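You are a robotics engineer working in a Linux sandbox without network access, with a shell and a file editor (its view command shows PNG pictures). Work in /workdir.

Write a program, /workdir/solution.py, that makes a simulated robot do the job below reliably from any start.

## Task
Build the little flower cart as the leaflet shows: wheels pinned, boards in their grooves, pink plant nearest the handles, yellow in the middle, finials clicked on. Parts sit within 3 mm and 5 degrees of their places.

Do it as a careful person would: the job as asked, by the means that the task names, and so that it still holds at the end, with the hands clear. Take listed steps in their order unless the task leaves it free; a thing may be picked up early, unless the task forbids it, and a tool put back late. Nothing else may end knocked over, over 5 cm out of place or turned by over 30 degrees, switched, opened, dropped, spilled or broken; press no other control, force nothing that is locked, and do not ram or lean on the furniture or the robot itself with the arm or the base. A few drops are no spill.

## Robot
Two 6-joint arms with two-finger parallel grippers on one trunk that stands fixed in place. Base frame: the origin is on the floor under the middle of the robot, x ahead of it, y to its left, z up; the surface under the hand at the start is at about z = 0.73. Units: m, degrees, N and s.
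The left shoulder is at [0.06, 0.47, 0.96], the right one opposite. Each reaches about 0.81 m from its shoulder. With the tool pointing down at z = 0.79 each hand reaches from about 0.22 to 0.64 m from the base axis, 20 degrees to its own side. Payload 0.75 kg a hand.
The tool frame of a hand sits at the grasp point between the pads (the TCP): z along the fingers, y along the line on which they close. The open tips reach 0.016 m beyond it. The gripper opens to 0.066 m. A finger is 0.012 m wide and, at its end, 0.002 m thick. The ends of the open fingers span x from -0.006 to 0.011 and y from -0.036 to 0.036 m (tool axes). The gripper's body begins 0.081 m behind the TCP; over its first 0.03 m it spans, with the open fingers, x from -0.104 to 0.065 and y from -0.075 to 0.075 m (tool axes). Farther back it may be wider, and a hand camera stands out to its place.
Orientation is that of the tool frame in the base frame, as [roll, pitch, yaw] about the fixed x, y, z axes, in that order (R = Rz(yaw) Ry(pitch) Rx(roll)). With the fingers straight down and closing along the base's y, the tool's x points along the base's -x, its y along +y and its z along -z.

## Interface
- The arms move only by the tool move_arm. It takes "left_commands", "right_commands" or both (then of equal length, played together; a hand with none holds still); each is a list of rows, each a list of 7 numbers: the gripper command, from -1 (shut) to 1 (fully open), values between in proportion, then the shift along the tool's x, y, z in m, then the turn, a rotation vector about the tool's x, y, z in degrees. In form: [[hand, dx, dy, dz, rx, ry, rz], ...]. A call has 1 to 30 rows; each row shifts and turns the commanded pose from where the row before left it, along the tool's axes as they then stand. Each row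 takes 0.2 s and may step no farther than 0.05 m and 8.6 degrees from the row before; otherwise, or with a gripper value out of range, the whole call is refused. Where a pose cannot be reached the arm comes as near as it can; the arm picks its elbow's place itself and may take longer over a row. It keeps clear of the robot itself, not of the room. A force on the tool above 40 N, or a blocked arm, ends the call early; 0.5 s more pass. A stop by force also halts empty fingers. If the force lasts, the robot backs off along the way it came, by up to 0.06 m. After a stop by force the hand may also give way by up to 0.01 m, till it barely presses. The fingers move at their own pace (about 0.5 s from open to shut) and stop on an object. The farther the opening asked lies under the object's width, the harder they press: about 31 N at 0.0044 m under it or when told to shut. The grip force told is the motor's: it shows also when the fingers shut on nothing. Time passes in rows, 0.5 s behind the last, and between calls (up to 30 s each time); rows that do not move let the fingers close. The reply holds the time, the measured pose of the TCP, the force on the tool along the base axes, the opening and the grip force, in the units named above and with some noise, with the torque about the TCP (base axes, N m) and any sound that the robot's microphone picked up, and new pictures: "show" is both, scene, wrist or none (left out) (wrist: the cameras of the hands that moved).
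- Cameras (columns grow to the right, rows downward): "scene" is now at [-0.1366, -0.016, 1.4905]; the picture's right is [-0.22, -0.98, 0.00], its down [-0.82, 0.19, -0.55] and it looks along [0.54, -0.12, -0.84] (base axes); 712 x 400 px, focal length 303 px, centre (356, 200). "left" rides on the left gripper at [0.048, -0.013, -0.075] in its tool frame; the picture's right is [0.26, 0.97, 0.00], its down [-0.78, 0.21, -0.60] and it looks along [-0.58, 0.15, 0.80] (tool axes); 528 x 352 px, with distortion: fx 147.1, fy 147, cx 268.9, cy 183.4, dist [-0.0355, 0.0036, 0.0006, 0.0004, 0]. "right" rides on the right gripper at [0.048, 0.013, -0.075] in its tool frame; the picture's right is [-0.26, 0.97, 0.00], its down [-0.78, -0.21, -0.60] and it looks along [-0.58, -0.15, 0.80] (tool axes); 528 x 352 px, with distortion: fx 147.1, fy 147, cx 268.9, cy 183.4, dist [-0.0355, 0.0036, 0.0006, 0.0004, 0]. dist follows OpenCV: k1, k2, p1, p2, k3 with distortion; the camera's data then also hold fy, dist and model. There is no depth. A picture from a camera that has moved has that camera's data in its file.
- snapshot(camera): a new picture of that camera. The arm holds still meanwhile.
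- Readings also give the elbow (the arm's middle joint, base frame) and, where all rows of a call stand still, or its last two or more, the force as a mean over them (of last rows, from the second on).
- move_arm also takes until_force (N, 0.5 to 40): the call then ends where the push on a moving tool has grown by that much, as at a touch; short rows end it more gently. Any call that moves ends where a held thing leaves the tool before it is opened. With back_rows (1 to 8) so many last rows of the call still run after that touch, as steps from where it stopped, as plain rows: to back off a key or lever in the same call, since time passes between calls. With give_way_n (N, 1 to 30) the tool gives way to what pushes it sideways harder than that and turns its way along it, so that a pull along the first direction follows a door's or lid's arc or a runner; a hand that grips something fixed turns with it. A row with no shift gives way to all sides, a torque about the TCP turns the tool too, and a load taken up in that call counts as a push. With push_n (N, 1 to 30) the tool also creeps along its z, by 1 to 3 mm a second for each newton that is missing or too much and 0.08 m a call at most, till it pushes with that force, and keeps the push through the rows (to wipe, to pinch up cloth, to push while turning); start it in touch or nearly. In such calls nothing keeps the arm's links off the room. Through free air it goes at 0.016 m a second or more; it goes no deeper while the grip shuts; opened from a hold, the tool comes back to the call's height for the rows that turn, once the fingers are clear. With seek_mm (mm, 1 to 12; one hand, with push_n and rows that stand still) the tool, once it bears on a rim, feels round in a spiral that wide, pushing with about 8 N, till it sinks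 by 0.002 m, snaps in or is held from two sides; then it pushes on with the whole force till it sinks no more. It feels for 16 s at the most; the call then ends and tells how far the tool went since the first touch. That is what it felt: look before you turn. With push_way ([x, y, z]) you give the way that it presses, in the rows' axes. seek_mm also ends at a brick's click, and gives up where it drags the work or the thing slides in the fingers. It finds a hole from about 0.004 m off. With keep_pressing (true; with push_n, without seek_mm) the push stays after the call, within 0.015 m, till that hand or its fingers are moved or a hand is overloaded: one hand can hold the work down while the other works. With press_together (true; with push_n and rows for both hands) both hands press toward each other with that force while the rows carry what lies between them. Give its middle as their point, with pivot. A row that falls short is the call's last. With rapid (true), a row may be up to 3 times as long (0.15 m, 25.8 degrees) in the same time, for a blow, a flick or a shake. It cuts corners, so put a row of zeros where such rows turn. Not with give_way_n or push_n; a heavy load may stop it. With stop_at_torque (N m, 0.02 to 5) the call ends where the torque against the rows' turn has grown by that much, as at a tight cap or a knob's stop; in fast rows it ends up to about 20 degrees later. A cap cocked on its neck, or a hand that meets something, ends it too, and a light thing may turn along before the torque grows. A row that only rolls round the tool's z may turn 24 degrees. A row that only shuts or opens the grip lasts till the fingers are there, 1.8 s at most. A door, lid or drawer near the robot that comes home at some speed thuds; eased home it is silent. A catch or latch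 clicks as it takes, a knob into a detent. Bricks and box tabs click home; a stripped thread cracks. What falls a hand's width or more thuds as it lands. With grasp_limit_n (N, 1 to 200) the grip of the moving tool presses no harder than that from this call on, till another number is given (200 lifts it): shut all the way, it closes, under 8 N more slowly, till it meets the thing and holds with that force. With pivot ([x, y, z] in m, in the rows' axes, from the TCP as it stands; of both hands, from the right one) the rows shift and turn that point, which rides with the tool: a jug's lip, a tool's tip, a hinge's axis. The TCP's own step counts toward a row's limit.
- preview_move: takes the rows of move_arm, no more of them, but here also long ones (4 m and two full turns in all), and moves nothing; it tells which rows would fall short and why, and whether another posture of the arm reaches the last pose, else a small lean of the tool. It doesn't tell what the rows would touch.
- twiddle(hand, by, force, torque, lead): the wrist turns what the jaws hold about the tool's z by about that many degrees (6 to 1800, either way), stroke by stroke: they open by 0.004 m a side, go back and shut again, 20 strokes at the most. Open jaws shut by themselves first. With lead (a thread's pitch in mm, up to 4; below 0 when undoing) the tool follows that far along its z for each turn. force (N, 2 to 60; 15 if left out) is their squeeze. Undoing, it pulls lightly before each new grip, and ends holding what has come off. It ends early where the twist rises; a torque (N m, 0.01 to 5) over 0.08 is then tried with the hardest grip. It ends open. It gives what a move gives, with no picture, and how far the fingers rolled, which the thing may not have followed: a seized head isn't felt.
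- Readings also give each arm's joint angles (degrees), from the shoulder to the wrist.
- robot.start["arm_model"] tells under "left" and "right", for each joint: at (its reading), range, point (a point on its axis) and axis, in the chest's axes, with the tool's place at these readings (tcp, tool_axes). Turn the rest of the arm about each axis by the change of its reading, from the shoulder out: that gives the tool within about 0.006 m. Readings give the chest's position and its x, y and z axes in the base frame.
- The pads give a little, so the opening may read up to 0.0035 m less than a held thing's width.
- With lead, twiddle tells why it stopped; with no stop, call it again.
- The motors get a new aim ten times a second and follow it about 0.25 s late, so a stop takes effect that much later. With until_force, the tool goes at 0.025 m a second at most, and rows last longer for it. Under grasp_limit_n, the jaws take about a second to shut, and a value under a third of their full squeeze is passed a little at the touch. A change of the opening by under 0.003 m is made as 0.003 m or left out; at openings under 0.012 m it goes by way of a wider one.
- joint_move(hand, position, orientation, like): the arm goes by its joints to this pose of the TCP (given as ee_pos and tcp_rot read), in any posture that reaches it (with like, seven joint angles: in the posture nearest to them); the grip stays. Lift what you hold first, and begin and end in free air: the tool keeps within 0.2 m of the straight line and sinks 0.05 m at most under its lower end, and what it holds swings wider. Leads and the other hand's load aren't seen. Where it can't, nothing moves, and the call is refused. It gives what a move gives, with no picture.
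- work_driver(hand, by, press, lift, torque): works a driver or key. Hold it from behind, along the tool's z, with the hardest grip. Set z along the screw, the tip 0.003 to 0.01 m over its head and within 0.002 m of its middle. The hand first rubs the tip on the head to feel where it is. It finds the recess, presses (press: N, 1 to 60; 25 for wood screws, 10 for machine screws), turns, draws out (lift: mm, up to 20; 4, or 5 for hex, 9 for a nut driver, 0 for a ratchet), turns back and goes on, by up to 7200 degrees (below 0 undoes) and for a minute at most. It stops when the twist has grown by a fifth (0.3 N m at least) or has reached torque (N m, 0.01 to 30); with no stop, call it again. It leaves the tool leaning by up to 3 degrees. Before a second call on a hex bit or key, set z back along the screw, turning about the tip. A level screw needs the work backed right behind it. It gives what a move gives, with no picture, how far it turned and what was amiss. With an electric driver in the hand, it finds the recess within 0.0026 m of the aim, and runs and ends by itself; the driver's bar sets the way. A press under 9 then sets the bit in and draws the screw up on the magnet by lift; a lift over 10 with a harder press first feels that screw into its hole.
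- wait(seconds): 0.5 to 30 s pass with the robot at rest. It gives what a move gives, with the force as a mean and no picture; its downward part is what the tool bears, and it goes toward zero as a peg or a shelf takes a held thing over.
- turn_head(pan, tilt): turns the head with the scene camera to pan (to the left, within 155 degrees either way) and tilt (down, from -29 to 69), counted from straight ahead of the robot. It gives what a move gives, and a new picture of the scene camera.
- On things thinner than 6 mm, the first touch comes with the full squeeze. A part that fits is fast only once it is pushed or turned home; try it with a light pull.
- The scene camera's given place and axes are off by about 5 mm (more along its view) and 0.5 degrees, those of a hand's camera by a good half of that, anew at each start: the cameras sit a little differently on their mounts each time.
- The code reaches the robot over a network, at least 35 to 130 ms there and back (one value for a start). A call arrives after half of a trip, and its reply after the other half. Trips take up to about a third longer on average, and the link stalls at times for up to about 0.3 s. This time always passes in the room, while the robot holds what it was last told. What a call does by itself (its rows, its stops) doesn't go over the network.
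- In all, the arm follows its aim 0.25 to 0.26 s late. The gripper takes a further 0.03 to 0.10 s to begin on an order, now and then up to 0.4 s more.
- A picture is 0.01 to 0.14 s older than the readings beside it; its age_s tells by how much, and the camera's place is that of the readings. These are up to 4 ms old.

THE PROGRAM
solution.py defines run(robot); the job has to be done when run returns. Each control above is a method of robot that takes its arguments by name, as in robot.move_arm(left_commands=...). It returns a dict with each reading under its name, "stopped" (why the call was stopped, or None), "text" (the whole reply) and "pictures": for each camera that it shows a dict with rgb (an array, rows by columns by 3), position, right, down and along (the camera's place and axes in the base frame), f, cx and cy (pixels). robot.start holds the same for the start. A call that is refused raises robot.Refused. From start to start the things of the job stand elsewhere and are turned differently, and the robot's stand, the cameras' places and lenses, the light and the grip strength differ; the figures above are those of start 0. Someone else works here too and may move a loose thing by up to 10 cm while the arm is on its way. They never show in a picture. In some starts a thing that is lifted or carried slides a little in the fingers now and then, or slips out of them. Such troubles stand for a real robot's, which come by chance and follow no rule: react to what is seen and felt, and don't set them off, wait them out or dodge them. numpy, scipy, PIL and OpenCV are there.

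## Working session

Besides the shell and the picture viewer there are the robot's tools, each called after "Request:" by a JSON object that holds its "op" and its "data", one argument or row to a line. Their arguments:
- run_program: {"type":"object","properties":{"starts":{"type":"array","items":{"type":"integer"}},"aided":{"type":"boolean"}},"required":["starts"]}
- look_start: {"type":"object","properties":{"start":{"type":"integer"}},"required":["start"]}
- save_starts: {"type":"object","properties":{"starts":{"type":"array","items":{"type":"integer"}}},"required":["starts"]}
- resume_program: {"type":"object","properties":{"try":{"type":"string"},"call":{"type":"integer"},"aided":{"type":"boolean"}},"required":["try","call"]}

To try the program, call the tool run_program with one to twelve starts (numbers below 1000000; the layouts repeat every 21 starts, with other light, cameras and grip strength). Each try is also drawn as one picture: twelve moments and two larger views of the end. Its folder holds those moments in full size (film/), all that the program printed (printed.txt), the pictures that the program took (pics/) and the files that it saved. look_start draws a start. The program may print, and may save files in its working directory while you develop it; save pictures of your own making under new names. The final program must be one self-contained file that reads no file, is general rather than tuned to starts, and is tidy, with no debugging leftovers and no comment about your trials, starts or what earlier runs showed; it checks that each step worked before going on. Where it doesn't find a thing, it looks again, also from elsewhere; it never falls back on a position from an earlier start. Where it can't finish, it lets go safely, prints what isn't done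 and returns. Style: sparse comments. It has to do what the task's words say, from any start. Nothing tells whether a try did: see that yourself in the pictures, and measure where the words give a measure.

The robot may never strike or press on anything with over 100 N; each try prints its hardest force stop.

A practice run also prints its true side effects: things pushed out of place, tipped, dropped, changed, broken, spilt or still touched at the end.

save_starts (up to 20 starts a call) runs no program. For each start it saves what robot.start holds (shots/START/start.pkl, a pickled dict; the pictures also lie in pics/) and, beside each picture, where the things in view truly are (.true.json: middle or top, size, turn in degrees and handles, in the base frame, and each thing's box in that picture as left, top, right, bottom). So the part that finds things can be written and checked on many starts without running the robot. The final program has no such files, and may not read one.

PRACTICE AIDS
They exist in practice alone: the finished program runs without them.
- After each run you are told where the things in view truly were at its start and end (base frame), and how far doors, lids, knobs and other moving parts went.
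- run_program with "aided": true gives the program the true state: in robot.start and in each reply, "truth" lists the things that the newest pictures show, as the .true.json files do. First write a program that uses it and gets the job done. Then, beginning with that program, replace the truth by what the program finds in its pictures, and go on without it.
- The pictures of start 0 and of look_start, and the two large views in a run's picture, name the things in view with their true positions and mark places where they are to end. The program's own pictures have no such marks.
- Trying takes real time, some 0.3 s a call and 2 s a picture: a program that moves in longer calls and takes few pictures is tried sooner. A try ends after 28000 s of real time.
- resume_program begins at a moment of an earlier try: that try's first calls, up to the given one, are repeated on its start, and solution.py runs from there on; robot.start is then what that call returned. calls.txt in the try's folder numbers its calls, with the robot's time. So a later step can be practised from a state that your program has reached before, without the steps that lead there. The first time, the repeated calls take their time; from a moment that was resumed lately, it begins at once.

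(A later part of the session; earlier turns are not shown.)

```bash
cd /workdir && cat dev/25_edges.py dev/45_search.py
```

```text
# ---------------------------------------------------------------- model edges against picture edges

def shade(colour, normal):
    return np.log(COLOURS[colour] * (0.63 + 0.37 * normal[..., 2:]) + 25)


class Edges:
    """The visible edge points of some of the bodies, with the step in colour expected across each."""

    def __init__(self, view, cam, bodies, wanted):
        eye, lines = cam[:3, 3], []
        for k, (shape, T) in enumerate(bodies[i] for i in wanted):
            far = max(np.linalg.norm(put(T, shape.centre) - eye), 0.08)
            step = 2.0 ** (round(2 * np.log2(3 * far / view.f[0])) / 2)
            local, tangent = shape.outline(put(inv(T), eye), step)
            lines.append((np.full(len(local), k), local, *put(inv(cam) @ T, [local, local + tangent * step / 100])))
        owner, local, p, beside = map(np.concatenate, zip(*lines))
        uv = view.project(p)
        run = (view.project(beside) - uv) * 100
        keep = view.shows(p) & (np.linalg.norm(run, axis=1) > 0.3)
        owner, local, uv, run, far = owner[keep], local[keep], uv[keep], run[keep], np.linalg.norm(p[keep], axis=1)
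        normal, body = unit(run) @ [[0, 1], [-1, 0]], np.take(wanted, owner)

        def look(k, side):
            at = np.r_[uv[k] - side * normal[k], uv[k] + side * normal[k]]
            return zip(*(np.split(x, 2) for x in cast(bodies, eye, view.rays(at) @ cam[:3, :3].T)))

        (ta, ca, na, wa), (tb, cb, nb, wb) = look(slice(None), 0.06)
        slack = 0.001 + far * 0.012
        on = ((wa == body) & (abs(ta - far) < slack)) | ((wb == body) & (abs(tb - far) < slack))
        marked = (ca != cb) | (abs(ta - tb) > 0.004) | ((na * nb).sum(1) < 0.75)
        k = np.flatnonzero(on & marked & (np.minimum(ta, tb) > far - slack) & ((ca != BLACK) | (cb != BLACK)))
        (_, ca2, na2, _), (_, cb2, nb2, _) = look(k, 1.7)
        ca, cb, na, nb = ca[k], cb[k], na[k], nb[k]
        clean = (ca == ca2) & (cb == cb2) & ((na * na2).sum(1) > 0.45) & ((nb * nb2).sum(1) > 0.45)
        change = shade(cb, np.where(clean[:, None], nb2, nb)) - shade(ca, np.where(clean[:, None], na2, na))
        light = change.mean(1, keepdims=True)
        hue, unknown = change - light, (ca * cb == UNKNOWN) & (np.maximum(ca, cb) != BLACK)
        tint = np.linalg.norm(hue, axis=1)
        self.either = np.where(unknown, tint < 0.25, (tint < 0.12) & (abs(light[:, 0]) < 0.2))
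        self.way = unit(np.where(self.either[:, None], 1, hue + 0.3 * light * ~unknown[:, None]))
        self.expected = np.maximum((change * self.way).sum(1), 0.2)
        self.weight = np.minimum(np.linalg.norm(run[k], axis=1) / 3, 1) * np.where(clean, 1, 0.3) / (1 + self.either)
        self.owner, self.local, self.uv, self.normal = owner[k], local[k], uv[k], normal[k]
        self.seen = np.bincount(self.owner, self.weight, len(wanted))
        self.trust = self.weight / (1 + self.seen[self.owner] / 150)

    def match(self, view, reach):
        """Three candidate offsets (px along the normal) for each point, and their strengths."""
        steps, n = np.arange(-2 * reach - 1, 2 * reach + 2) / 2, self.normal[:, None]
        at = self.uv[:, None] + n * steps[:, None]
        s = ((view.sample(view.log, at + n) - view.sample(view.log, at - n)) * self.way[:, None]).sum(-1)
        s = np.where(self.either[:, None], abs(s), s)
        s = s / (abs(s) + 0.35 * self.expected[:, None])
        peak = np.where((s[:, 1:-1] >= s[:, :-2]) & (s[:, 1:-1] > s[:, 2:]), s[:, 1:-1], 0)
        best = np.argsort(-peak, 1)[:, :3]
        strength, where = np.take_along_axis(peak, best, 1), steps[1:-1][best]
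        fine = where[..., None] + np.arange(-5, 6) / 2
        raw = view.sample(view.linear, self.uv[:, None, None] + n[:, None] * fine[..., None])
        slope = ((raw[:, :, 4:] - raw[:, :, :-4]) * (raw[:, :, 8:9] - raw[:, :, 2:3])).sum(-1)
        j = slope[..., 1:-1].argmax(-1)[..., None]
        a, b, c = (np.take_along_axis(slope, j + i, -1)[..., 0] for i in range(3))
        sub = np.clip(0.5 * (a - c) / np.minimum(a - 2 * b + c, -1e-12), -1, 1)
        return where + (j[..., 0] - 2 + sub) / 2, np.where(strength > 0.3, strength, 0)


class Fit:
    """Nudges a camera and some bodies (six numbers each in y, prior covariance `spread`) till the edges agree.

    `riders` are the bodies that move with the camera. `match` is the share of the edges that was found.
    """

    def __init__(self, view, cam, bodies, wanted, spread, riders):
        self.view, self.cam, self.bodies, self.wanted, self.riders = view, cam, bodies, wanted, riders
        self.spread = self.after = spread
        self.firm, self.y = np.linalg.inv(spread), np.zeros(len(spread))
        self.match = self.score = self.vague = 0.0
        self.matches, self.good = np.zeros(len(wanted)), np.zeros(len(wanted), bool)
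        self.trace()

    def placed(self, y):
        return nudged(self.cam, y[:6]), [nudged(self.bodies[i][1], d) for i, d in zip(self.wanted, y[6:].reshape(-1, 6))]

    def trace(self):
        cam, poses = self.placed(self.y)
        bodies = [(shape, poses[self.wanted.index(i)] if i in self.wanted else cam @ inv(self.cam) @ T if i in self.riders else T)
                  for i, (shape, T) in enumerate(self.bodies)]
        self.edges = Edges(self.view, cam, bodies, self.wanted)
        self.seen = self.edges.seen.sum()

    def pixels(self, y):
        """Where the edge points fall for y, and how they move with it."""
        (cam, poses), e, n = self.placed(y), self.edges, len(self.edges.owner)
        T = np.array(poses)[e.owner]
        points = np.einsum('nij,nj->ni', T[:, :3, :3], e.local) + T[:, :3, 3]
        p = put(inv(cam), points)
        uv = self.view.project(p)
        D = np.stack([self.view.project(p + 1e-5 * axis) - uv for axis in cam[:3, :3]], -1) / 1e-5
        J = np.zeros((n, 2, len(poses) + 1, 6))
        J[:, :, 0] = -np.concatenate([D, cross((points - cam[:3, 3])[:, None], D)], -1)
        J[np.arange(n), :, e.owner + 1] = np.concatenate([D, cross((points - T[:, :3, 3])[:, None], D)], -1)
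        return uv, J.reshape(n, 2, len(y))

    def refine(self, y, reach, scales):
        """Robust least squares on the picture's edges within reach (px); returns y and its score."""
        e = self.edges
        e.uv = self.pixels(y)[0]
        found, strength = e.match(self.view, reach)
        rows = np.arange(len(found))
        for scale in scales:
            uv, J = self.pixels(y)
            J = np.einsum('nij,ni->nj', J, e.normal)
            miss = found - ((uv - e.uv) * e.normal).sum(1)[:, None]
            like = strength ** 2 / (1 + (miss / scale) ** 2) ** 2
            best = like.argmax(1)
            self.miss, self.like = miss[rows, best], like[rows, best]
            w = e.trust * self.like / max(scale, 0.6) ** 2
            self.after = np.linalg.inv(self.firm + (J.T * w) @ J)
            y = y + self.after @ (J.T @ (w * self.miss) - self.firm @ y)
        return y, (e.weight * self.like).sum() - 0.5 * y @ self.firm @ y

    def settle(self, y):
        if self.vague > 4:
            y = self.refine(y, 7, (4, 3))[0]
        return self.refine(self.refine(y, 4, (2.5, 1.5))[0], 2, (1, 0.8))

    def foreseen(self):
        """The covariance that a good picture would leave."""
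        J = np.einsum('nij,ni->nj', self.pixels(self.y)[1], self.edges.normal)
        return np.linalg.inv(self.firm + (J.T * self.edges.trust) @ J)

    def guesses(self, root, weights, tries):
        """A few well separated values of y that suit the picture, by an annealed random search along the columns of root."""
        rng, e = np.random.default_rng(1), self.edges
        k = rng.choice(len(weights), min(np.count_nonzero(weights), 250), replace=False, p=weights / weights.sum())
        uv, J = self.pixels(self.y)
        across = np.einsum('nij,ni->nj', J[k], e.normal[k]) @ root / np.sqrt(len(k))
        _, size, modes = np.linalg.svd(across, full_matrices=False)
        self.vague = max(self.vague, size[0])
        if size[0] < 1:
            return []
        size, root = size[size > 0.4], root @ modes[size > 0.4].T
        move = (J[k] @ root).reshape(-1, len(size))
        probe = (e.normal[k][:, :, None] * e.way[k][:, None]).reshape(-1, 6).astype(np.float32)
        blurs = [blur for blur in (4, 4, 3, 3, 2, 2, 1.5, 1.5, 1) if blur < max(size[0] * 0.7, 1.6)]
        z = rng.normal(size=(50 + int(tries * min(1, size[0] / 8) ** 1.5), len(size))) * 1.5 * (size > min(blurs[0] / 2, size[0] / 3))
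        for blur in blurs:
            at = uv[k] + (z @ move.T).reshape(len(z), -1, 2)
            s = sum(np.einsum('ijk,jk->ij', self.view.sample(g, at), probe[:, 3 * i:3 * i + 3])
                    for i, g in enumerate(self.view.slopes(blur)))
            s = np.where(e.either[k], abs(s), s)
            score = (s / (abs(s) + 0.35 * e.expected[k])).mean(1) - 0.002 * (z * z).sum(1)
            rest, kept = z[np.argsort(-score)[:300]], []
            while len(rest) and len(kept) < 6 * blur:
                kept.append(rest[0])
                rest = rest[np.linalg.norm((rest - rest[0]) * size, axis=1) > blur]
            z = np.repeat(kept, 40, 0)
            jitter = rng.normal(size=z.shape) * np.minimum(0.6 * blur / size, 0.7) * (rng.random(z.shape) < size / blur)
            z += jitter * (np.arange(len(z)) % 40 > 0)[:, None]
        return [self.y + root @ z for z in kept[:4]]

    def choose(self, trials):
        self.y = max(trials, key=lambda trial: trial[1])[0]

    def polish(self):
        e = self.edges
        self.y, self.score = self.refine(self.y, 3, (1.2, 0.8, 0.6, 0.5))
        hit = (self.like > 0.04) & (abs(self.miss) < 0.8)
        hits, total = (np.bincount(e.owner, e.weight ** 2 * counted, len(e.seen)) for counted in (hit, 1))
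        self.match, self.matches = hits.sum() / total.sum(), hits / (total + 1e-9)

    def run(self, tries=2500):
        if self.seen > 2:
            self.choose(map(self.settle, [self.y] + self.guesses(np.linalg.cholesky(self.spread), self.edges.trust, tries)))
            self.trace()
        if self.seen <= 2:
            return self
        self.polish()
        e = self.edges
        if self.vague > 3:
            for k in np.flatnonzero((self.matches < 0.75) & (e.seen > 12) & (len(e.seen) > 1)):
                own = slice(6 * k + 6, 6 * k + 12)
                root = 1.3 * np.eye(len(self.y))[:, own] @ np.linalg.cholesky(np.linalg.inv(self.firm[own, own]))
                guesses = self.guesses(root, e.trust * (e.owner == k), tries)[:2]
                self.choose(self.refine(y, 3, (2, 1.2, 0.8)) for y in [self.y] + guesses)
            self.choose([self.refine(self.y, 2, (1, 0.8)), self.settle(self.y)])
            self.polish()
        self.good = (e.seen > 3) & (self.matches > min(0.38 + 0.02 * self.vague, 0.55))
        self.good &= e.seen[self.good].sum() > max(min(3 + 2 * self.vague, 30), 0.25 * self.seen)
        if self.good.any() and not self.good[e.owner].all():
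            e.trust *= self.good[e.owner]
            self.y = self.refine(self.y, 2, (0.6, 0.5))[0]
        return self


# ---------------------------------------------------------------- reading one picture

def unlike(seen, expected):
    """From 0 to 1, how little two log colours agree."""
    d = seen - expected
    light, tint = d.mean(-1), expected.std(-1) * 1.73
    return 1 - np.exp(-0.5 * (((d * d).sum(-1) - 3 * light ** 2) / (0.06 + 0.15 * tint) ** 2 + (light / 0.3) ** 2))


def on_bench(points):
    return (abs(points[..., 0] - 0.54) < 0.34) & (abs(points[..., 1] - 0.07) < 0.58)


def resting(shape, R, height=TABLE):
    return pose((0, 0, height - (shape.hull @ R.T)[:, 2].min()), R)


def lattice(xs, ys):
    return np.stack(np.meshgrid(xs, ys), -1).reshape(-1, 2)


class Sight:
    """A picture compared with the model of the world."""

    def __init__(self, world, camera, view):
        self.world, self.camera, self.view, self.found = world, camera, view, []

    def log(self):
        pixels = lattice(*(np.arange(5, n, 10) for n in self.view.size))
        far, colour, _, _ = self.cast(pixels)
        bare = pixels[(colour == GREY) & on_bench(self.eye() + self.rays(pixels) * far[:, None])]
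        return np.log(self.view.rgb * self.balance(bare) + 25).astype(np.float32)

    def balance(self, bare):
        """A smooth gain that turns the bare table grey."""
        def terms(pixels):
            u, v = ((pixels - bare.mean(0)) / self.view.size[0] * 4).T
            return np.c_[np.ones_like(u), np.tanh(u), np.tanh(v), np.tanh(u * u)]

        if len(bare) < 60:
            return self.camera.gain
        gains, A = np.log(COLOURS[GREY] / (self.view.sample(self.view.rgb, bare) + 1)), terms(bare)
        k = np.r_[[np.median(gains, 0)], np.zeros((3, 3))]
        self.camera.gain = np.exp(k[0])
        for _ in range(4):
            w = np.exp(-((gains - A @ k) ** 2).sum(1) / 0.06)
            k = np.linalg.solve((A.T * w) @ A + np.diag([1e-3, 1, 1, 1]) * (0.02 * w.sum() + 1), (A.T * w) @ gains)
        return np.exp(terms(lattice(*map(np.arange, self.view.size))) @ k).reshape(self.view.rgb.shape)

    def eye(self):
        return self.camera.pose()[:3, 3]

    def rays(self, pixels):
        return self.view.rays(pixels) @ self.camera.pose()[:3, :3].T

    def cast(self, pixels, without=()):
        return cast(self.world.bodies(without), self.eye(), self.rays(pixels))

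    def trace(self, *things):
        solids, camera = self.world.solids(), self.camera
        J = np.concatenate([node.jacobian() for node in (camera, *things)])
        rough = [sigmas(0.12, 0.06 + 0.003 / t.shape.radius) * (3 if isinstance(t.parent, Thing) else 1) for t in things]
        noise = np.diag(np.concatenate([sigmas(0.05, 0.04), *rough]) ** 2)
        riders = [i for i, t in enumerate(solids) if camera.parent and t.rides_on(camera.parent)]
        fit = Fit(self.view, camera.pose(), self.world.bodies(), list(map(solids.index, things)), J @ self.world.P @ J.T + noise, riders)
        fit.J, fit.noise = J, noise
        return fit

    def fit(self, *things, doubting=()):
        """Fits the things' edges, corrects the world by them and returns those that were found.

        After a poor match it tries again, less sure of those in `doubting`.
        """
        fit = self.trace(*things).run()
        if doubting and fit.seen > 10 and fit.match < 0.66:
            kept = self.world.P.copy()
            for node in doubting:
                node.unsettle()
            bold = self.trace(*things).run()
            if bold.good.any() and bold.match > fit.match + 0.05 + 2 / fit.seen and bold.score > 1.15 * fit.score + 2:
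                fit = bold
            else:
                self.world.P = kept
        if fit.good.any():
            self.world.correct(fit.J, fit.noise, fit.y, fit.after)
        found = list(itertools.compress(things, fit.good))
        self.found += found
        return found

    def presence(self, thing):
        """From -1 (its place looks empty) to 1 (it looks as it should); 0 also if that cannot be seen."""
        points = put(inv(self.camera.pose()) @ thing.pose(), thing.shape.hull)
        if (points[:, 2] < 0.01).all():
            return 0.0
        uv = np.clip(self.view.project(points[points[:, 2] > 0.01]), 1, self.view.size - 2)
        pixels = lattice(*np.linspace(uv.min(0), uv.max(0), 30).T)
        _, colour, normal, which = self.cast(pixels)
        k = which == self.world.solids().index(thing)
        if not k.any():
            return 0.0
        behind = self.cast(pixels[k], [thing])[1:3]
        there, gone, seen = shade(colour[k], normal[k]), shade(*behind), self.view.sample(self.log, pixels[k])
        plain = (seen.mean(1) > np.log(60)) & (colour[k] != behind[0])
        room = (unlike(there, gone) * plain).sum() + 4 * 900 / (np.ptp(uv, axis=0).prod() + 1)
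        return ((unlike(seen, gone) - unlike(seen, there)) * plain).sum() / room


class Search:
    """Looks in a picture for what the known bodies do not explain."""

    def __init__(self, sight):
        self.view, self.log, self.eye, self.rays = sight.view, sight.log, sight.eye(), sight.rays
        size = tuple(int(n) for n in self.view.size)
        pixels = lattice(*(np.arange(0.5, n, 2) for n in size))
        far, colour, normal, _ = sight.cast(pixels)
        maps = far, on_bench(self.eye + self.rays(pixels) * far[:, None]) & (colour != BLACK), shade(colour, normal)
        self.far, self.bench, expected = (
            cv2.resize(x.reshape(size[1] // 2, size[0] // 2, -1).astype(np.float32), size, interpolation=cv2.INTER_NEAREST)
            for x in maps)
        shadows = expected - 0.35, *(np.roll(expected, by, (0, 1)) for by in ((2, 0), (-2, 0), (0, 2), (0, -2)))
        self.odd = np.min([unlike(self.log, x) for x in (expected, *shadows)], 0)

    def at_height(self, pixel, z):
        ray = self.rays(pixel)
        return self.eye + ray * (z - self.eye[2]) / min(ray[2], -0.05)

    def seeds(self, colours, radius, count):
        """Pixels at the middle of unexplained patches of these colours and about this size."""
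        self.hued = np.maximum(self.odd - np.min([unlike(self.log, shade(c, 0.6 * EZ)) for c in colours], 0), 0).astype(np.float32)
        reach = self.view.f[0] * radius / np.percentile(self.far[self.bench > 0], 30)
        near, wide = (cv2.GaussianBlur(self.hued, (0, 0), max(1.0, reach / 3) * k) for k in (1, 2.5))
        blobs, seeds = (near - (1.5 if radius < 0.03 else 0.5) * wide) * self.bench, []
        while len(seeds) < count and blobs.max() > 0.01:
            v, u = np.unravel_index(blobs.argmax(), blobs.shape)
            seeds.append(np.array([u, v], float))
            cv2.circle(blobs, (int(u), int(v)), int(reach * 0.8) + 3, 0, -1)
        return seeds

    def rate(self, parts, R, pixel, span):
        """Slides a picture of the parts, turned by R, about a pixel. Returns the best (quality, pixel, pose)."""
        shape = parts[0][0]
        T = resting(shape, R)
        centre = put(T, shape.centre)
        middle = self.at_height(pixel, centre[2])
        size = min(self.view.f[0] * shape.radius / np.linalg.norm(middle - self.eye), 150)
        stride = max(size / 16, 0.7)
        grid = lattice(*[np.arange(-22, 23) * stride] * 2)
        placed = shifted(T, middle - centre)
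        depth, colour, normal, which = cast([(s, placed @ U) for s, U in parts], self.eye, self.rays(pixel + grid))
        mask = (which >= 0).reshape(45, 45).astype(np.uint8)
        gap, band = (2 * int(px / stride + 0.7) + 1 for px in (0.8 + size / 30, 2.8 + size / 7))
        ring = cv2.dilate(mask, np.ones((band, band))) > cv2.dilate(mask, np.ones((gap, gap)))
        inner, outer = (k[::len(k) // n + 1] for k, n in ((np.flatnonzero(mask), 250), (np.flatnonzero(ring), 100)))
        if not len(inner) or not len(outer):
            return -1.0, pixel, placed
        shifts = pixel + lattice(*[np.linspace(-1, 1, 11) * (span * size + 1)] * 2)
        at, sample = shifts[:, None] + grid[inner], self.view.sample
        shown = (sample(self.far, at) > depth[inner] - 0.01) & ((at > 0) & (at < self.view.size - 1)).all(-1)
        gain = sample(self.odd, at) - unlike(sample(self.log, at), shade(colour[inner], normal[inner]))
        quality = (gain * shown).sum(1) / np.maximum(shown.sum(1), 0.6 * len(inner))
        around = shifts[:, None] + grid[outer]
        quality -= (0.3 * sample(self.odd, around) + 0.4 * sample(self.hued, around)).mean(1) * ring.sum() / mask.sum()
        best = quality.argmax()
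        return quality[best], shifts[best], shifted(T, self.at_height(shifts[best], centre[2]) - centre)

    def find(self, parts, rests, near=None):
        """Likely poses of the parts on the table, as (quality, pose), the best first.

        `rests` holds (orientation, period of its heading in degrees); the first part carries the others.
        """
        found, radius = [], parts[0][0].radius
        colours = {int(c) for shape, _ in parts for c in shape.colour} - {DARK, WHITE} or {WHITE}
        for seed in self.seeds(colours, radius, 6 if radius > 0.1 else 10):
            if near is not None and np.linalg.norm(self.at_height(seed, near[2]) - near) > 0.04 + radius:
                continue
            turns = [rz(yaw) @ R for R, period in rests for yaw in range(0, period, 15)]
            quality, pixel, T = max((self.rate(parts, R, seed, 0.5) for R in turns), key=lambda r: r[0])
            for step in (8, 4) if quality > -0.1 else ():
                quality, pixel, T = max((self.rate(parts, rz(yaw) @ T[:3, :3], pixel, step / 50)
                                         for yaw in (0, -step, step)), key=lambda r: r[0])
            if quality > 0 and on_bench(T[:3, 3]):
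                found.append((quality, T))
        return sorted(found, key=lambda r: -r[0])
```

```bash
cd /workdir && cat dev/50_arm.py
```

```text
# ---------------------------------------------------------------- the arms

UPPER, FORE, HAND, KINK = np.hypot(0.3, 0.06), 0.3, 0.1997, np.arctan2(0.06, 0.3) / DEG
LOWEST, HIGHEST = np.array([[-150, -90, 27, -120, 14, -168], [150, 64, 165, 120, 118, 168]])
LEVER = np.array([9, 9, 6, 3.5, 3.5, 1.5]) * MM
SAG = np.array([0, 1.92, 1.5, 7.2, 4.4, 0])
PAD = np.array([3.4, 0, 16]) * MM


class Trouble(Exception):
    """A step did not work out; it may be tried anew."""


class Halted(Trouble):
    """The robot ended a move early."""


def chain(shoulder, q):
    """Each joint's axis and place, and the tool's pose."""
    A = rz(q[0])
    elbow = shoulder + A @ ry(q[1] + KINK)[:, 2] * UPPER
    B = A @ ry(q[1] + q[2] - 90)
    wrist = elbow + B[:, 0] * FORE
    C = B @ rx(q[3]) @ ry(q[4])
    axes = np.array([EZ, A[:, 1], A[:, 1], B[:, 0], C[:, 1], C[:, 0]])
    return axes, np.array([shoulder, shoulder, elbow, wrist, wrist, wrist]), pose(wrist + C[:, 0] * HAND, C @ rx(q[5]) @ ry(90))


def solve(shoulder, T):
    """The joint angles for poses of the tool, with the wrist bent downward; NaN where it is too far."""
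    x, y, z, p = np.moveaxis(T[..., :3, :], -1, 0)
    w = p - z * HAND - shoulder
    d = np.linalg.norm(w, axis=-1)
    d = np.where((d > 0.1) & (d < UPPER + FORE), d, np.nan)
    lean = np.arccos(w[..., 2] / d) - np.arccos((UPPER ** 2 + d * d - FORE ** 2) / (2 * UPPER * d))
    bend = np.arccos((d * d - UPPER ** 2 - FORE ** 2) / (2 * UPPER * FORE))
    side = unit(cross(EZ, w))
    ahead = cross(side, EZ) * np.sin(lean + bend)[..., None] + EZ * np.cos(lean + bend)[..., None]
    zs, zu, za, ya, xa = ((a * b).sum(-1) for a, b in ((z, side), (z, cross(ahead, side)), (z, ahead), (y, ahead), (x, ahead)))
    return np.stack([np.arctan2(w[..., 1], w[..., 0]), lean - KINK * DEG, bend + KINK * DEG,
                     np.arctan2(zs, -zu), np.arccos(np.clip(za, -1, 1)), np.arctan2(ya, -xa)], -1) / DEG


def told_pose(reply, side):
    return pose(reply[side + '_ee_pos'], Rotation.from_euler('xyz', reply[side + '_tcp_rot'], degrees=True).as_matrix())


class Servo:
    """How far the joints stay behind their orders, from weight and friction; refined with every free move."""

    def __init__(self):
        self.k, self.P = np.zeros(13), np.diag([0.05] * 12 + [0.02]) ** 2

    def weigh(self, sigma):
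        self.k[12] = self.P[12] = self.P[:, 12] = 0
        self.P[12, 12] = sigma ** 2

    def terms(self, q, way):
        axes, places, T = chain(np.zeros(3), q)
        arm = -cross(axes, places[3] + 0.06 * T[:3, 2] - places)[:, 2]
        upper = 0.55 * np.hypot(*places[2, :2]) * np.sign(q[1] + KINK) * np.eye(6)[1]
        give = way * (0, 1.19, 0, 0, 0, 0) - SAG
        newton = -cross(axes, T[:3, 3] - places)[:, 2] * give / 13
        return give * (arm + upper) + way * (0.15, 0.13, 0.41, 0.14, 0.19, 0.2), np.c_[np.eye(6), np.diag(way), newton]

    def lag(self, q, way):
        usual, H = self.terms(q, way)
        return usual + H @ self.k

    def learn(self, q, way, lag):
        axes, places, T = chain(np.zeros(3), q)
        scatter = np.linalg.solve(np.c_[cross(axes, T[:3, 3] - places), axes].T, np.diag(sigmas(0.35, 0.15))) / DEG
        H, surprise = self.terms(q, way)[1], lag - self.lag(q, way)
        self.P[:6, :6] += np.eye(6) * 0.006 ** 2
        S = H @ self.P @ H.T + scatter @ scatter.T + np.diag(np.where(abs(way) < 1, 1, 0.03) ** 2)
        K = np.linalg.solve(S, H @ self.P).T
        if surprise @ np.linalg.solve(S, surprise) < 40:
            self.k, self.P = self.k + K @ surprise, self.P - K @ S @ K.T


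class Arm:
    """An arm whose true posture is its reading plus estimated offsets."""

    DRIFT = sigmas(1.0, 0.3)

    def __init__(self, world, robot, side):
        self.world, self.robot, self.side = world, robot, side
        s = 1 if side == 'left' else -1
        self.signs = np.array([-s, 1, 1, -s, 1, -s])
        self.shoulder = np.array([0.06, s * 0.47, 0.96])
        self.offsets, self.drift = np.zeros(6), np.zeros(6)
        self.k_offsets, self.k_drift = world.allot(np.array([1.0, 1.0, 1.2, 3, 3, 3]) * DEG), world.allot(self.DRIFT)
        axes = [[s * 0.2566, -0.7755, -0.5769], [0.9665, s * 0.2049, s * 0.1544], [0, -0.5972, 0.8021]]
        self.mount = pose((0.048, -s * 0.013, -0.075), Rotation.from_matrix(axes).as_matrix())
        self.camera = Thing(world, side, None, self, self.mount, sigmas(2.5, 0.4))
        self.palm = Thing(world, 'palm', PALM, self, pose())
        self.fingers = [Thing(world, 'finger', shape, self, pose()) for shape in FINGERS]
        self.load = self.grasp = self.q = self.command = None
        self.grip, self.view = 1.0, View(robot.start['pictures'][side])
        self.servo, self.way = Servo(), np.zeros(6)
        self.read(robot.start)
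        world.arms.append(self)

    def read(self, reply):
        self.reply, self.gap = reply, reply[self.side + '_finger_gap']
        for s, finger in zip((-1, 1), self.fingers):
            finger.T = pose((0, s * self.gap / 2, 0))
        self.stands_at(told_pose(reply, self.side), np.delete(reply[self.side + '_joint angles'], 2) * self.signs)

    def stands_at(self, T, roughly=None):
        q = solve(self.shoulder, T)
        if roughly is not None and not abs(q - roughly).max() < 5:
            q = roughly
        kept = 1 if self.q is None else np.exp(-np.linalg.norm((q - self.q) * LEVER) / 0.4)
        P, k = self.world.P, self.k_drift
        P[k] *= kept
        P[:, k] *= kept
        P[k, k] += np.diag(self.DRIFT ** 2) * (1 - kept ** 2)
        self.q, self.drift, self.known = q, self.drift * kept, None

    def amend(self, d):
        self.offsets = self.offsets + d[self.k_offsets] / DEG
        self.drift, self.known = self.drift + d[self.k_drift], None

    def unsettle(self):
        for k, sigma in ((self.k_offsets, np.array([0.3, 0.3, 0.3, 1, 1, 1]) * DEG), (self.k_drift, self.DRIFT * 1.5)):
            self.world.P[k, k] += np.diag(sigma ** 2)
        self.camera.loosen(sigmas(0.5, 0.1))

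    def posture(self):
        return self.q + self.offsets

    def tool(self, posture):
        return nudged(chain(self.shoulder, posture)[2], self.drift)

    def pose(self):
        if self.known is None:
            self.known = self.tool(self.posture())
        return self.known

    def jacobian(self):
        axes, places, T = chain(self.shoulder, self.posture())
        J = np.zeros((6, World.SIZE))
        J[:, self.k_offsets] = np.c_[cross(axes, T[:3, 3] - places), axes].T
        J[:, self.k_drift] = np.eye(6)
        return J

    def postures(self, tools):
        """The postures for true poses of the tool."""
        T = tools.copy()
        T[..., :3, :3], T[..., :3, 3] = turn(-self.drift[3:]) @ T[..., :3, :3], T[..., :3, 3] - self.drift[:3]
        return solve(self.shoulder, T)

    def reach(self, T):
        q = self.postures(T)
        return q if ((q > LOWEST - 5) & (q < HIGHEST + 5)).all() else None

    def strain(self, tools):
        """How awkward poses of the tool are; infinite if out of reach."""
        q = self.postures(tools)
        over = np.maximum(LOWEST + (10, 10, 16, 50, 22, 25) - q, q - HIGHEST + (10, 8, 10, 50, 15, 25))
        cost = np.maximum(0, over) ** 2 @ (0.01, 0.01, 0.004, 0.0004, 0.003, 0.002) + (q[..., 5] / 200) ** 2
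        return np.where(((q > LOWEST) & (q < HIGHEST)).all(-1), cost + 3 * (1 + tools[..., 2, 2]), np.inf)

    def links(self, posture):
        _, places, _ = chain(self.shoulder, posture)
        return [(LINK, pose(a, frame(b - a))) for a, b in (places[1:3], places[2:4])]

    def beads(self):
        return hand_beads(self.gap, self.load and (self.load.shape, self.load.T))

    def call(self, control, **arguments):
        try:
            reply = getattr(self.robot, control)(**arguments)
        except self.robot.Refused as refusal:
            self.command = None
            raise Trouble(f'{self.side} arm: {refusal}')
        for arm in self.world.arms:
            arm.read(reply)
        self.world.snaps += 'snap' in reply['text'].partition('heard:')[2].partition('\n')[0]
        if reply['stopped']:
            self.command = None
            raise Halted(f'{self.side} arm: {reply["stopped"]}')
        return reply

    def rows(self, rows, **options):
        return self.call('move_arm', **{self.side + '_commands': rows}, **options)

    def order(self, command):
        self.command, T = command, chain(self.shoulder, command)[2]
        self.call('joint_move', hand=self.side, position=T[:3, 3].tolist(), like=np.insert(command * self.signs, 2, 0).tolist(),
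                  orientation=Rotation.from_matrix(T[:3, :3]).as_euler('xyz', degrees=True).tolist())

    def relax(self):
        """Orders the arm to where it is, so that it neither presses nor creeps."""
        self.way = np.zeros(6)
        self.order(self.q + self.servo.lag(self.q, self.way))

    def step(self, posture, free=True):
        """A short move to a true posture. Friction is taken up first in the joints that turn back."""
        target = posture - self.offsets
        way = np.clip((target - self.q) * LEVER / 0.0003, -1, 1)
        if (abs(way - self.way) * (0, 1, 0.5, 0, 0, 0)).max() > 0.8:
            self.order(self.q + self.servo.lag(self.q, way * (0, 0.75, 0.5, 0, 0, 0)))
        self.way = way
        self.order(target + self.servo.lag(target, way))
        if free:
            self.servo.learn(target, way, self.command - self.q)

    def follow(self, postures):
        """A long move through true postures, one a row."""
        if self.command is None:
            self.relax()
        targets, rows = np.array(postures) - self.offsets, []
        ways = np.clip(np.diff([self.q, *targets], axis=0) * LEVER / 0.0003, -1, 1)
        A = chain(self.shoulder, self.command)[2]
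        for target, way in zip([self.q, *targets[:-1]], [ways[0], *ways[:-1]]):
            d = offset(A, chain(self.shoulder, target + self.servo.lag(target, way))[2])
            n = int(max(np.linalg.norm(d[:3]) / 0.048, np.linalg.norm(d[3:]) / DEG / 8.3)) + 1
            steps = [inv(nudged(A, d * i / n)) @ nudged(A, d * (i + 1) / n) for i in range(n)]
            rows += [[self.grip, *step[:3, 3].tolist(), *(rotvec(step) / DEG).tolist()] for step in steps]
            A, self.way = nudged(A, d), way
        for i in range(0, len(rows), 30):
            self.rows(rows[i:i + 30])
        self.step(postures[-1])

    def glide(self, T, stride=0.012, free=True):
        """Goes straight to a true pose of the tool, in steps."""
        A = self.pose()
        d = offset(A, T)
        n = int(max(np.linalg.norm(d[:3]), 0.15 * np.linalg.norm(d[3:])) / stride) + 1
        postures = [self.reach(nudged(A, d * (i + 1) / n)) for i in range(n)]
        if any(q is None for q in postures):
            raise Trouble(f'the {self.side} arm cannot reach so far')
        for q in postures:
            self.step(q, free)

    def press(self, posture, newtons):
        """Bears straight down on what the fingers touch in this posture."""
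        axes, places, T = chain(self.shoulder, posture)
        target, give = posture - self.offsets, -cross(axes, T[:3, 3] - places)[:, 2] * SAG / 13 * newtons
        self.way = np.clip(give * LEVER / 0.0003, -1, 1)
        self.order(target + self.servo.lag(target, self.way) + give)

    def miss(self, T, points):
        """How far points on the tool are from where they would be at the pose T."""
        return put(T, points) - put(self.pose(), points)

    def check_hold(self):
        if self.gap < min(self.grasp.width - 0.005, self.grasp.width / 2) or self.gap < self.grasp.width - 0.008:
            part, self.load = self.load, None
            part.lose()
            self.servo.weigh(0.02)
            raise Trouble(f'the {part.name} slipped out')

    def jaws(self, gap, **options):
        self.grip = float(np.clip(gap / 0.033 - 1, -1, 1))
        self.rows([[self.grip, 0, 0, 0, 0, 0, 0]], **options)
```

```bash
cd /workdir && cat dev/55_plan.py
```

```text
# ---------------------------------------------------------------- keeping clear of things

def beads(xs, ys, zs, r):
    """Balls (x, y, z, r) that line the faces of a box given in mm."""
    grids = [np.linspace(lo + r, hi - r, int((hi - lo - 2 * r) / (1.6 * r)) + 2) for lo, hi in (xs, ys, zs)]
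    points = np.array(list(itertools.product(*grids)))
    skin = ((points == points.min(0)) | (points == points.max(0))).any(1)
    return np.c_[points[skin], np.full(skin.sum(), r + 5)] * MM


def skin(shape, step, r):
    points = np.r_[shape.hull, shape.outline(EX, step)[0], shape.outline(EY, step)[0]]
    points = points[np.unique(np.round(points / step * 2), axis=0, return_index=True)[1]]
    return np.c_[points, np.full(len(points), r)]


def finger_beads(shape):
    tip = skin(Shape(shape.solids[:1]), 0.005, 0)
    tip[:, 3] = 0.001 + 0.05 * (PAD[2] - tip[:, 2])
    return np.r_[tip, skin(Shape([Block(BLACK, (-40, -24, 27, *ys), (-81, -24, 27, *ys)) for ys in
                                  [np.sign(shape.centre[1]) * np.array([6, 27])]]), 0.012, 0.005)]


FINGER_BEADS = [finger_beads(shape) for shape in FINGERS]
PALM_BEADS = np.concatenate([beads(*sides, 11) for sides in PALM_BOXES] + [[(0, 0, z * MM, 0.046) for z in (-135, -165, -195)]])
OUTPOSTS = np.array([(3, -33, 16), (3, 33, 16), (0, -58, -45), (0, 58, -45), (0, -75, -90), (0, 75, -90), (-104, 0, -110),
                     (-70, 0, -135), (65, 0, -85), (-42, 0, -200), (42, 0, -200), (0, -42, -200), (0, 42, -200)]) * MM


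def hand_beads(gap, load=None):
    """Balls that cover a hand opened so far, and its load (shape, pose in the tool)."""
    balls = [PALM_BEADS] + [b + (0, s * gap / 2, 0, 0) for s, b in zip((-1, 1), FINGER_BEADS)]
    if load:
        balls.append(skin(load[0], max(0.006, load[0].radius / 12), 0.001))
        balls[-1][:, :3] = put(load[1], balls[-1][:, :3])
    return np.concatenate(balls)


def gaps(bodies, points, radii):
    """The distance (up to 3 cm) from each ball to the bodies."""
    least = np.full(len(points), 0.03) + radii
    low, high = points.min(0) - least.max(), points.max(0) + least.max()
    for shape, T in bodies:
        centre = put(T, shape.centre)
        if np.linalg.norm(centre - np.clip(centre, low, high)) < shape.radius:
            local = put(inv(T), points)
            k = np.flatnonzero(np.maximum(shape.low - local, local - shape.high).max(1) < least)
            least[k] = np.minimum(least[k], shape.distance(local[k]))
    return least - radii


class Room:
    """What one arm has to keep clear of."""

    def __init__(self, arm, without=(), more=(), alone=False):
        self.arm, world = arm, arm.world
        without = [arm, *without, *(world.arms if alone else ())]
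        self.bodies = [(t.shape, t.pose()) for t in world.solids() if not any(map(t.rides_on, without))]
        self.bodies += [*more, (BEYOND, pose()), *(() if alone else world.links(arm))]

    def clearance(self, postures, balls):
        points, radii = [], []
        for q in postures:
            _, places, T = chain(self.arm.shoulder, q)
            points += [put(T, balls[:, :3]), np.linspace(places[2], places[3], 8)]
            radii += [balls[:, 3], np.full(8, 0.05)]
        points, radii = np.concatenate(points), np.concatenate(radii)
        return min((points[:, 2] - radii).min() - TABLE, gaps(self.bodies, points, radii).min())

    def between(self, a, b):
        n = int(max(np.linalg.norm((b - a) * LEVER) / 0.02, abs(b - a).max() / 6.5)) + 1
        return list(np.linspace(a, b, n + 1)[1:])

    def raised(self, q):
        """Postures like q with the hand backed off, higher up or drawn in."""
        _, places, T = chain(self.arm.shoulder, q)
        inward = unit((self.arm.shoulder - places[3]) * (1, 1, 0))
        shifts = [EZ * up + inward * back for up, back in ((0.05, 0), (0.05, 0.03), (0.11, 0.03), (0.11, 0.09), (0.18, 0.08), (0.22, 0.18))]
        for by in shifts + [-0.05 * T[:3, 2], 0.08 * inward]:
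            p = solve(self.arm.shoulder, shifted(T, by))
            if p[2] > LOWEST[2] - 5:
                yield np.clip(np.r_[p[:3], q[3:] if abs(p[3] - q[3]) > 40 else p[3:]], LOWEST - 5, HIGHEST + 5)

    def route(self, goal, balls, effort):
        """Postures from here to the goal that keep well clear, or None. Trees are grown from both ends till they meet."""
        ends, rng = (self.arm.posture(), goal), np.random.default_rng(0)
        gap = [self.clearance([q], balls) for q in ends]

        def far(a, b):
            return np.linalg.norm((a - b) * LEVER)

        def free(a, b):
            steps = self.between(a, b)
            return all(self.clearance([q], balls) > min(0.02, *(g - 0.002 + 0.08 * far(q, end) for end, g in zip(ends, gap)))
                       for _, q in sorted(enumerate(steps), key=lambda step: (step[0] * 0.618 + 0.5) % 1))

        trees = [[[end]] + [[end, q] for q in self.raised(end) if free(end, q)] for end in ends]
        pairs = sorted(itertools.product(*trees), key=lambda pair: sum(map(far, pair[0] + pair[1][:0:-1], pair[0][1:] + pair[1][::-1])))
        for i in range(effort):
            for out, back in pairs:
                if free(out[-1], back[-1]):
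                    way, postures = out + back[::-1], []
                    while len(way) > 1:
                        k = next(k for k in range(len(way) - 1, 0, -1) if k == 1 or free(way[0], way[k]))
                        postures, way = postures + self.between(way[0], way[k]), way[k:]
                    return postures
            mine, others, pairs = trees[i % 2], trees[1 - i % 2], []
            twig = mine[int(len(mine) * rng.random() ** 0.6)]
            q = twig[-1] + rng.random() * (rng.normal(size=6) * (12, 12, 18, 20, 18, 30) + (0, -10, 5, 0, 0, 0) + 0.2 * (ends[1 - i % 2] - twig[-1]))
            q = np.clip(q, LOWEST, HIGHEST)
            if chain(self.arm.shoulder, q)[1][3, 0] > 0.1 and free(twig[-1], q):
                mine.append(twig + [q])
                pairs = [(mine[-1], min(others, key=lambda other: far(other[-1], q)))[::1 - 2 * (i % 2)]]
        return None


# ---------------------------------------------------------------- ways to hold the parts

def pinch(point, closing, approach, depth):
    """The tool's pose with its fingertips `depth` mm beyond a point."""
    y, z = unit(closing), unit(approach)
    R = np.stack([cross(y, z), y, z], 1)
    return pose((np.array(point) + z * depth) * MM - R @ PAD, R)


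class Grasp:
    """T is the tool's pose on the part. With skew, the fingers come at a slant and the part rights itself in them."""

    def __init__(self, T, width, spare, cost=0.0, skew=0):
        self.held, self.width, self.opening, self.skew = T, width * MM, min(width + spare, 66) * MM, skew
        self.T = T @ pose(PAD) @ pose(R=rx(skew)) @ pose(-PAD)
        self.cost = cost + (skew / 14) ** 2


class Kind:
    """A sort of part: how it can lie, its grasps, the turns that leave it the same, and the points that go in first."""

    def __init__(self, shape, rests, grasps=(), turns=(np.eye(3),), tips=()):
        self.shape, self.rests, self.grasps, self.tips = shape, rests, grasps, np.multiply(tips, MM)
        for g in grasps:
            points = put(inv(g.held), skin(shape, 0.008, 0)[:, :3])
            g.back = PAD[2] + 0.012 - points[np.linalg.norm(points[:, :2], axis=1) < 0.025, 2].min(initial=-0.012)
        self.turns, self.costs = np.array([pose(R=R) for R in turns]), np.array([g.cost for g in grasps])
        taking, holding, self.backing = (np.reshape(poses, (-1, 1, 4, 4)) for poses in (
            [g.T for g in grasps], [g.held for g in grasps], [pose((0, 0, -g.back)) for g in grasps]))
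        self.taking, self.holding = self.turns @ taking, self.turns @ holding


def leaning(point, width, spare, depth, tilts, cost=0.0, skews=(0,), turned=np.eye(3), blind=0.25):
    """Pinches from above; `blind` is the cost of a tilt that puts the camera right over the part."""
    return [Grasp(pinch(point, turned @ EY, turned @ ry(tilt) @ -EZ, depth), width, spare, cost + blind * max(1 - abs(tilt - 30) / 35, 0), skew)
            for tilt in tilts for skew in skews]


ROUND, HALF, UPRIGHT = [rz(a) for a in range(0, 360, 10)], [rz(0), rz(180)], np.eye(3)
TILTS = (0, 15, -15, 30, -30, 42, -42, 55, -55)
ANY_TILT = [*range(-64, 65, 8), *(s * tilt for tilt in range(72, 150, 10) for s in (1, -1))]
SKEWS = (0, 8, -8, 14, -14, 20, -20, 26, -26)


def board_kind(shape, places):
    grasps = [g for x in places for g in leaning((x, 0, 12), 6, 18, 4, TILTS[:7], (x / 60) ** 2)]
    return Kind(shape, [(rx(90), 180), (UPRIGHT, 180)], grasps, HALF, [(s * shape.high[0] / MM, 0, -19) for s in (-1, 1)])


KINDS = {
    'wheel rack': Kind(WHEEL_RACK, [(UPRIGHT, 360)]),
    'board rack': Kind(BOARD_RACK, [(UPRIGHT, 360)]),
    'chassis': Kind(CHASSIS, [(UPRIGHT, 360)], [g for x in (-26.5, 26.5) for a in (90, -90)
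                                                for g in leaning((x, 0, 60), 17, 18, 1, TILTS[:7], turned=rz(a))]),
    'wheel': Kind(WHEEL, [(rx(12), 360), (rx(90), 180)], [Grasp(pinch((33, 0, 0), EZ, -EX, 2.5), 8, 18, skew=s) for s in SKEWS],
                  ROUND + [R @ rx(180) for R in ROUND], [(0, 0, -11), (0, 0, 11)]),
    'linch pin': Kind(PIN, [(ry(90), 360), (rx(180), 1)], leaning((0, 0, 9), 12, 10, 2, ANY_TILT, blind=2), ROUND, [(0, 0, -19)]),
    'side board': board_kind(SIDE_BOARD, (0, 25, -25)),
    'tail board': board_kind(TAIL_BOARD, (0,)),
    'pole': Kind(POLE, [(UPRIGHT, 1), (ry(90), 360)],
                 leaning((0, 0, 110), 10, 18, 4, TILTS) + leaning((0, 0, 80), 10, 14, 2, ANY_TILT, 1), ROUND, [(0, 0, 0)]),
    'canopy': Kind(CANOPY, [(UPRIGHT, 180)], [g for x in (0, 25, -25, 45, -45)
                                              for g in leaning((x, 0, 43), 18, 20, 1.5, TILTS[:7], (x / 50) ** 2, SKEWS)],
                   HALF, [(-109, 0, 33), (109, 0, 33)]),
    'finial': Kind(FINIAL, [(ry(81), 360), (UPRIGHT, 1)], leaning((0, 0, 3), 18, 12, 3, ANY_TILT), ROUND, [(0, 0, -12)]),
    **{name + ' plant': Kind(shape, [(UPRIGHT, 1), (ry(79), 360)], leaning((0, 0, 38), 46, 20, 2, TILTS), ROUND, [(0, 0, 0)])
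       for name, shape in PLANTS.items()}}


class Slot:
    """A part's place on the chassis (mm). It goes in against the direction `out`, by `depth` from the first touch,
    and finds its way in from `play` off; on its way there it keeps `clear` above that."""

    def __init__(self, name, place, depth, play, clear=12, R=UPRIGHT, out=EZ):
        self.name, self.T, self.out = name, pose(np.multiply(place, MM), R), out
        self.depth, self.play, self.clear = depth * MM, play * MM, clear * MM
        self.part, self.fast, self.redone = None, False, 0

    def filled(self):
        return self.part is not None and self.part.parent is not None and not self.part.held()


def leaflet_steps():
    sides = (-1, 1)
    return [*(Slot('wheel', (40, s * 62.2, 39), 40.8, 3, 8, rx(90), s * EY) for s in sides),
            *(Slot('linch pin', (40, s * 80.8, 45), 19, 0.5) for s in sides),
            Slot('tail board', (-90, 0, 75), 34, 0.4, R=rz(90)),
            *(Slot('side board', (0, s * 42, 75), 34, 0.4) for s in sides),
            *(Slot(name + ' plant', (x, 0, 56), 8, 1.8, 45) for name, x in zip(PLANTS, (-53, 0, 53))),
            *(Slot('pole', (s * 109, 0, 56), 24, 1.5, 30) for s in sides),
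            Slot('canopy', (0, 0, 153), 24, 1.8),
            *(Slot('finial', (s * 109, 0, 214), 8, 1.4) for s in sides)]


# ---------------------------------------------------------------- choosing arm and grasp

class Site:
    """A pose at which a part is taken or put; `out` is the shift that takes it clear of there."""

    def __init__(self, part, T, out, taking=False, slot=None):
        self.part, self.T, self.out, self.slot = part, T, out, slot
        self.tools = T @ (part.kind.taking if taking else part.kind.holding)
        self.stops = np.array([self.tools, self.tools @ part.kind.backing, pose(out) @ self.tools])
        self.costs, self.checked = {}, set()

    def cost(self, arm):
        """For each grasp and turn; what the hand would hit counts only once it is checked."""
        if arm not in self.costs:
            self.costs[arm] = np.full(self.tools.shape[:2], np.inf)
            down = self.tools[..., 2, 2] < -0.35
            self.costs[arm][down] = arm.strain(self.stops[:, down]).mean(0)
        return self.costs[arm]

    def check(self, arm, g, turn):
        if (arm, g, turn) in self.checked:
            return True
        self.checked.add((arm, g, turn))
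        part, grasp = self.part, self.part.kind.grasps[g]
        at, backed, lifted = arm.postures(self.stops[:, g, turn])
        itself = [] if part.shape is CHASSIS else [(part.shape, self.T)]
        gap = min(Room(arm, [part], itself, True).clearance(np.linspace(at, backed, 3), hand_beads(grasp.opening)),
                  Room(arm, [part], (), True).clearance(np.linspace(at, lifted, 4)[1:], hand_beads(grasp.width)))
        self.costs[arm][g, turn] += np.inf if gap < -0.001 else (max(0.004 - gap, 0) / 0.003) ** 2
        return False


class InHand(Site):
    def __init__(self, arm):
        self.part, self.holder = arm.load, arm

    def cost(self, arm):
        return np.array([[0 if arm is self.holder and g is arm.grasp else np.inf] for g in self.part.kind.grasps])

    def check(self, arm, g, turn):
        return True


class Move:
    """The cheapest way for an arm to bring a part from one site to another."""

    def __init__(self, arm, source, target):
        self.arm, self.source, self.target, self.part = arm, source, target, source.part
        kind, tables = self.part.kind, (source.cost(arm), target.cost(arm))
        costs = kind.costs + tables[0].min(1) + tables[1].min(1)
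        self.g = costs.argmin()
        self.cost, self.grasp, self.picks = costs[self.g], kind.grasps[self.g], [t[self.g].argmin() for t in tables]
        self.turns = kind.turns[self.picks]

    def checked(self):
        return all(site.check(self.arm, self.g, turn) for site, turn in zip((self.source, self.target), self.picks))


def cheapest(arms, routes, limit=40):
    """The moves of the best among routes (extra cost, [(source, target), ...]), or None."""
    heap = sorted((extra, i) for i, (extra, _) in enumerate(routes))
    while heap:
        bound, i = heapq.heappop(heap)
        moves = [min((Move(arm, *leg) for arm in arms), key=lambda m: m.cost) for leg in routes[i][1]]
        cost = routes[i][0] + sum(m.cost for m in moves)
        if cost <= bound + 1e-9 and all(m.checked() for m in moves):
            return moves
        if cost < limit:
            heapq.heappush(heap, (cost, i))
    return None


def viewpoints(arm, target, near, far):
    """Poses of the tool whose camera shows a point past the fingers, with the directions of view and the distances."""
    rng, n = np.random.default_rng(2), 6000
    R = Rotation.from_euler('ZYZ', rng.random((n, 3)) * (360, 75, 360) + (0, 105, 0), degrees=True).as_matrix()
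    down, distance = rng.uniform(5, 62, n) * DEG, rng.uniform(near, far, n)
    ray = unit(np.c_[-np.sin(down), rng.uniform(-0.6, 0.6, n) * down, np.cos(down)])
    tools = np.tile(np.eye(4), (n, 1, 1))
    tools[:, :3, :3] = R
    tools[:, :3, 3] = target - np.einsum('nij,nj->ni', R, arm.mount[:3, 3] + ray * distance[:, None])
    return tools, np.einsum('nij,nj->ni', R, ray), distance
```

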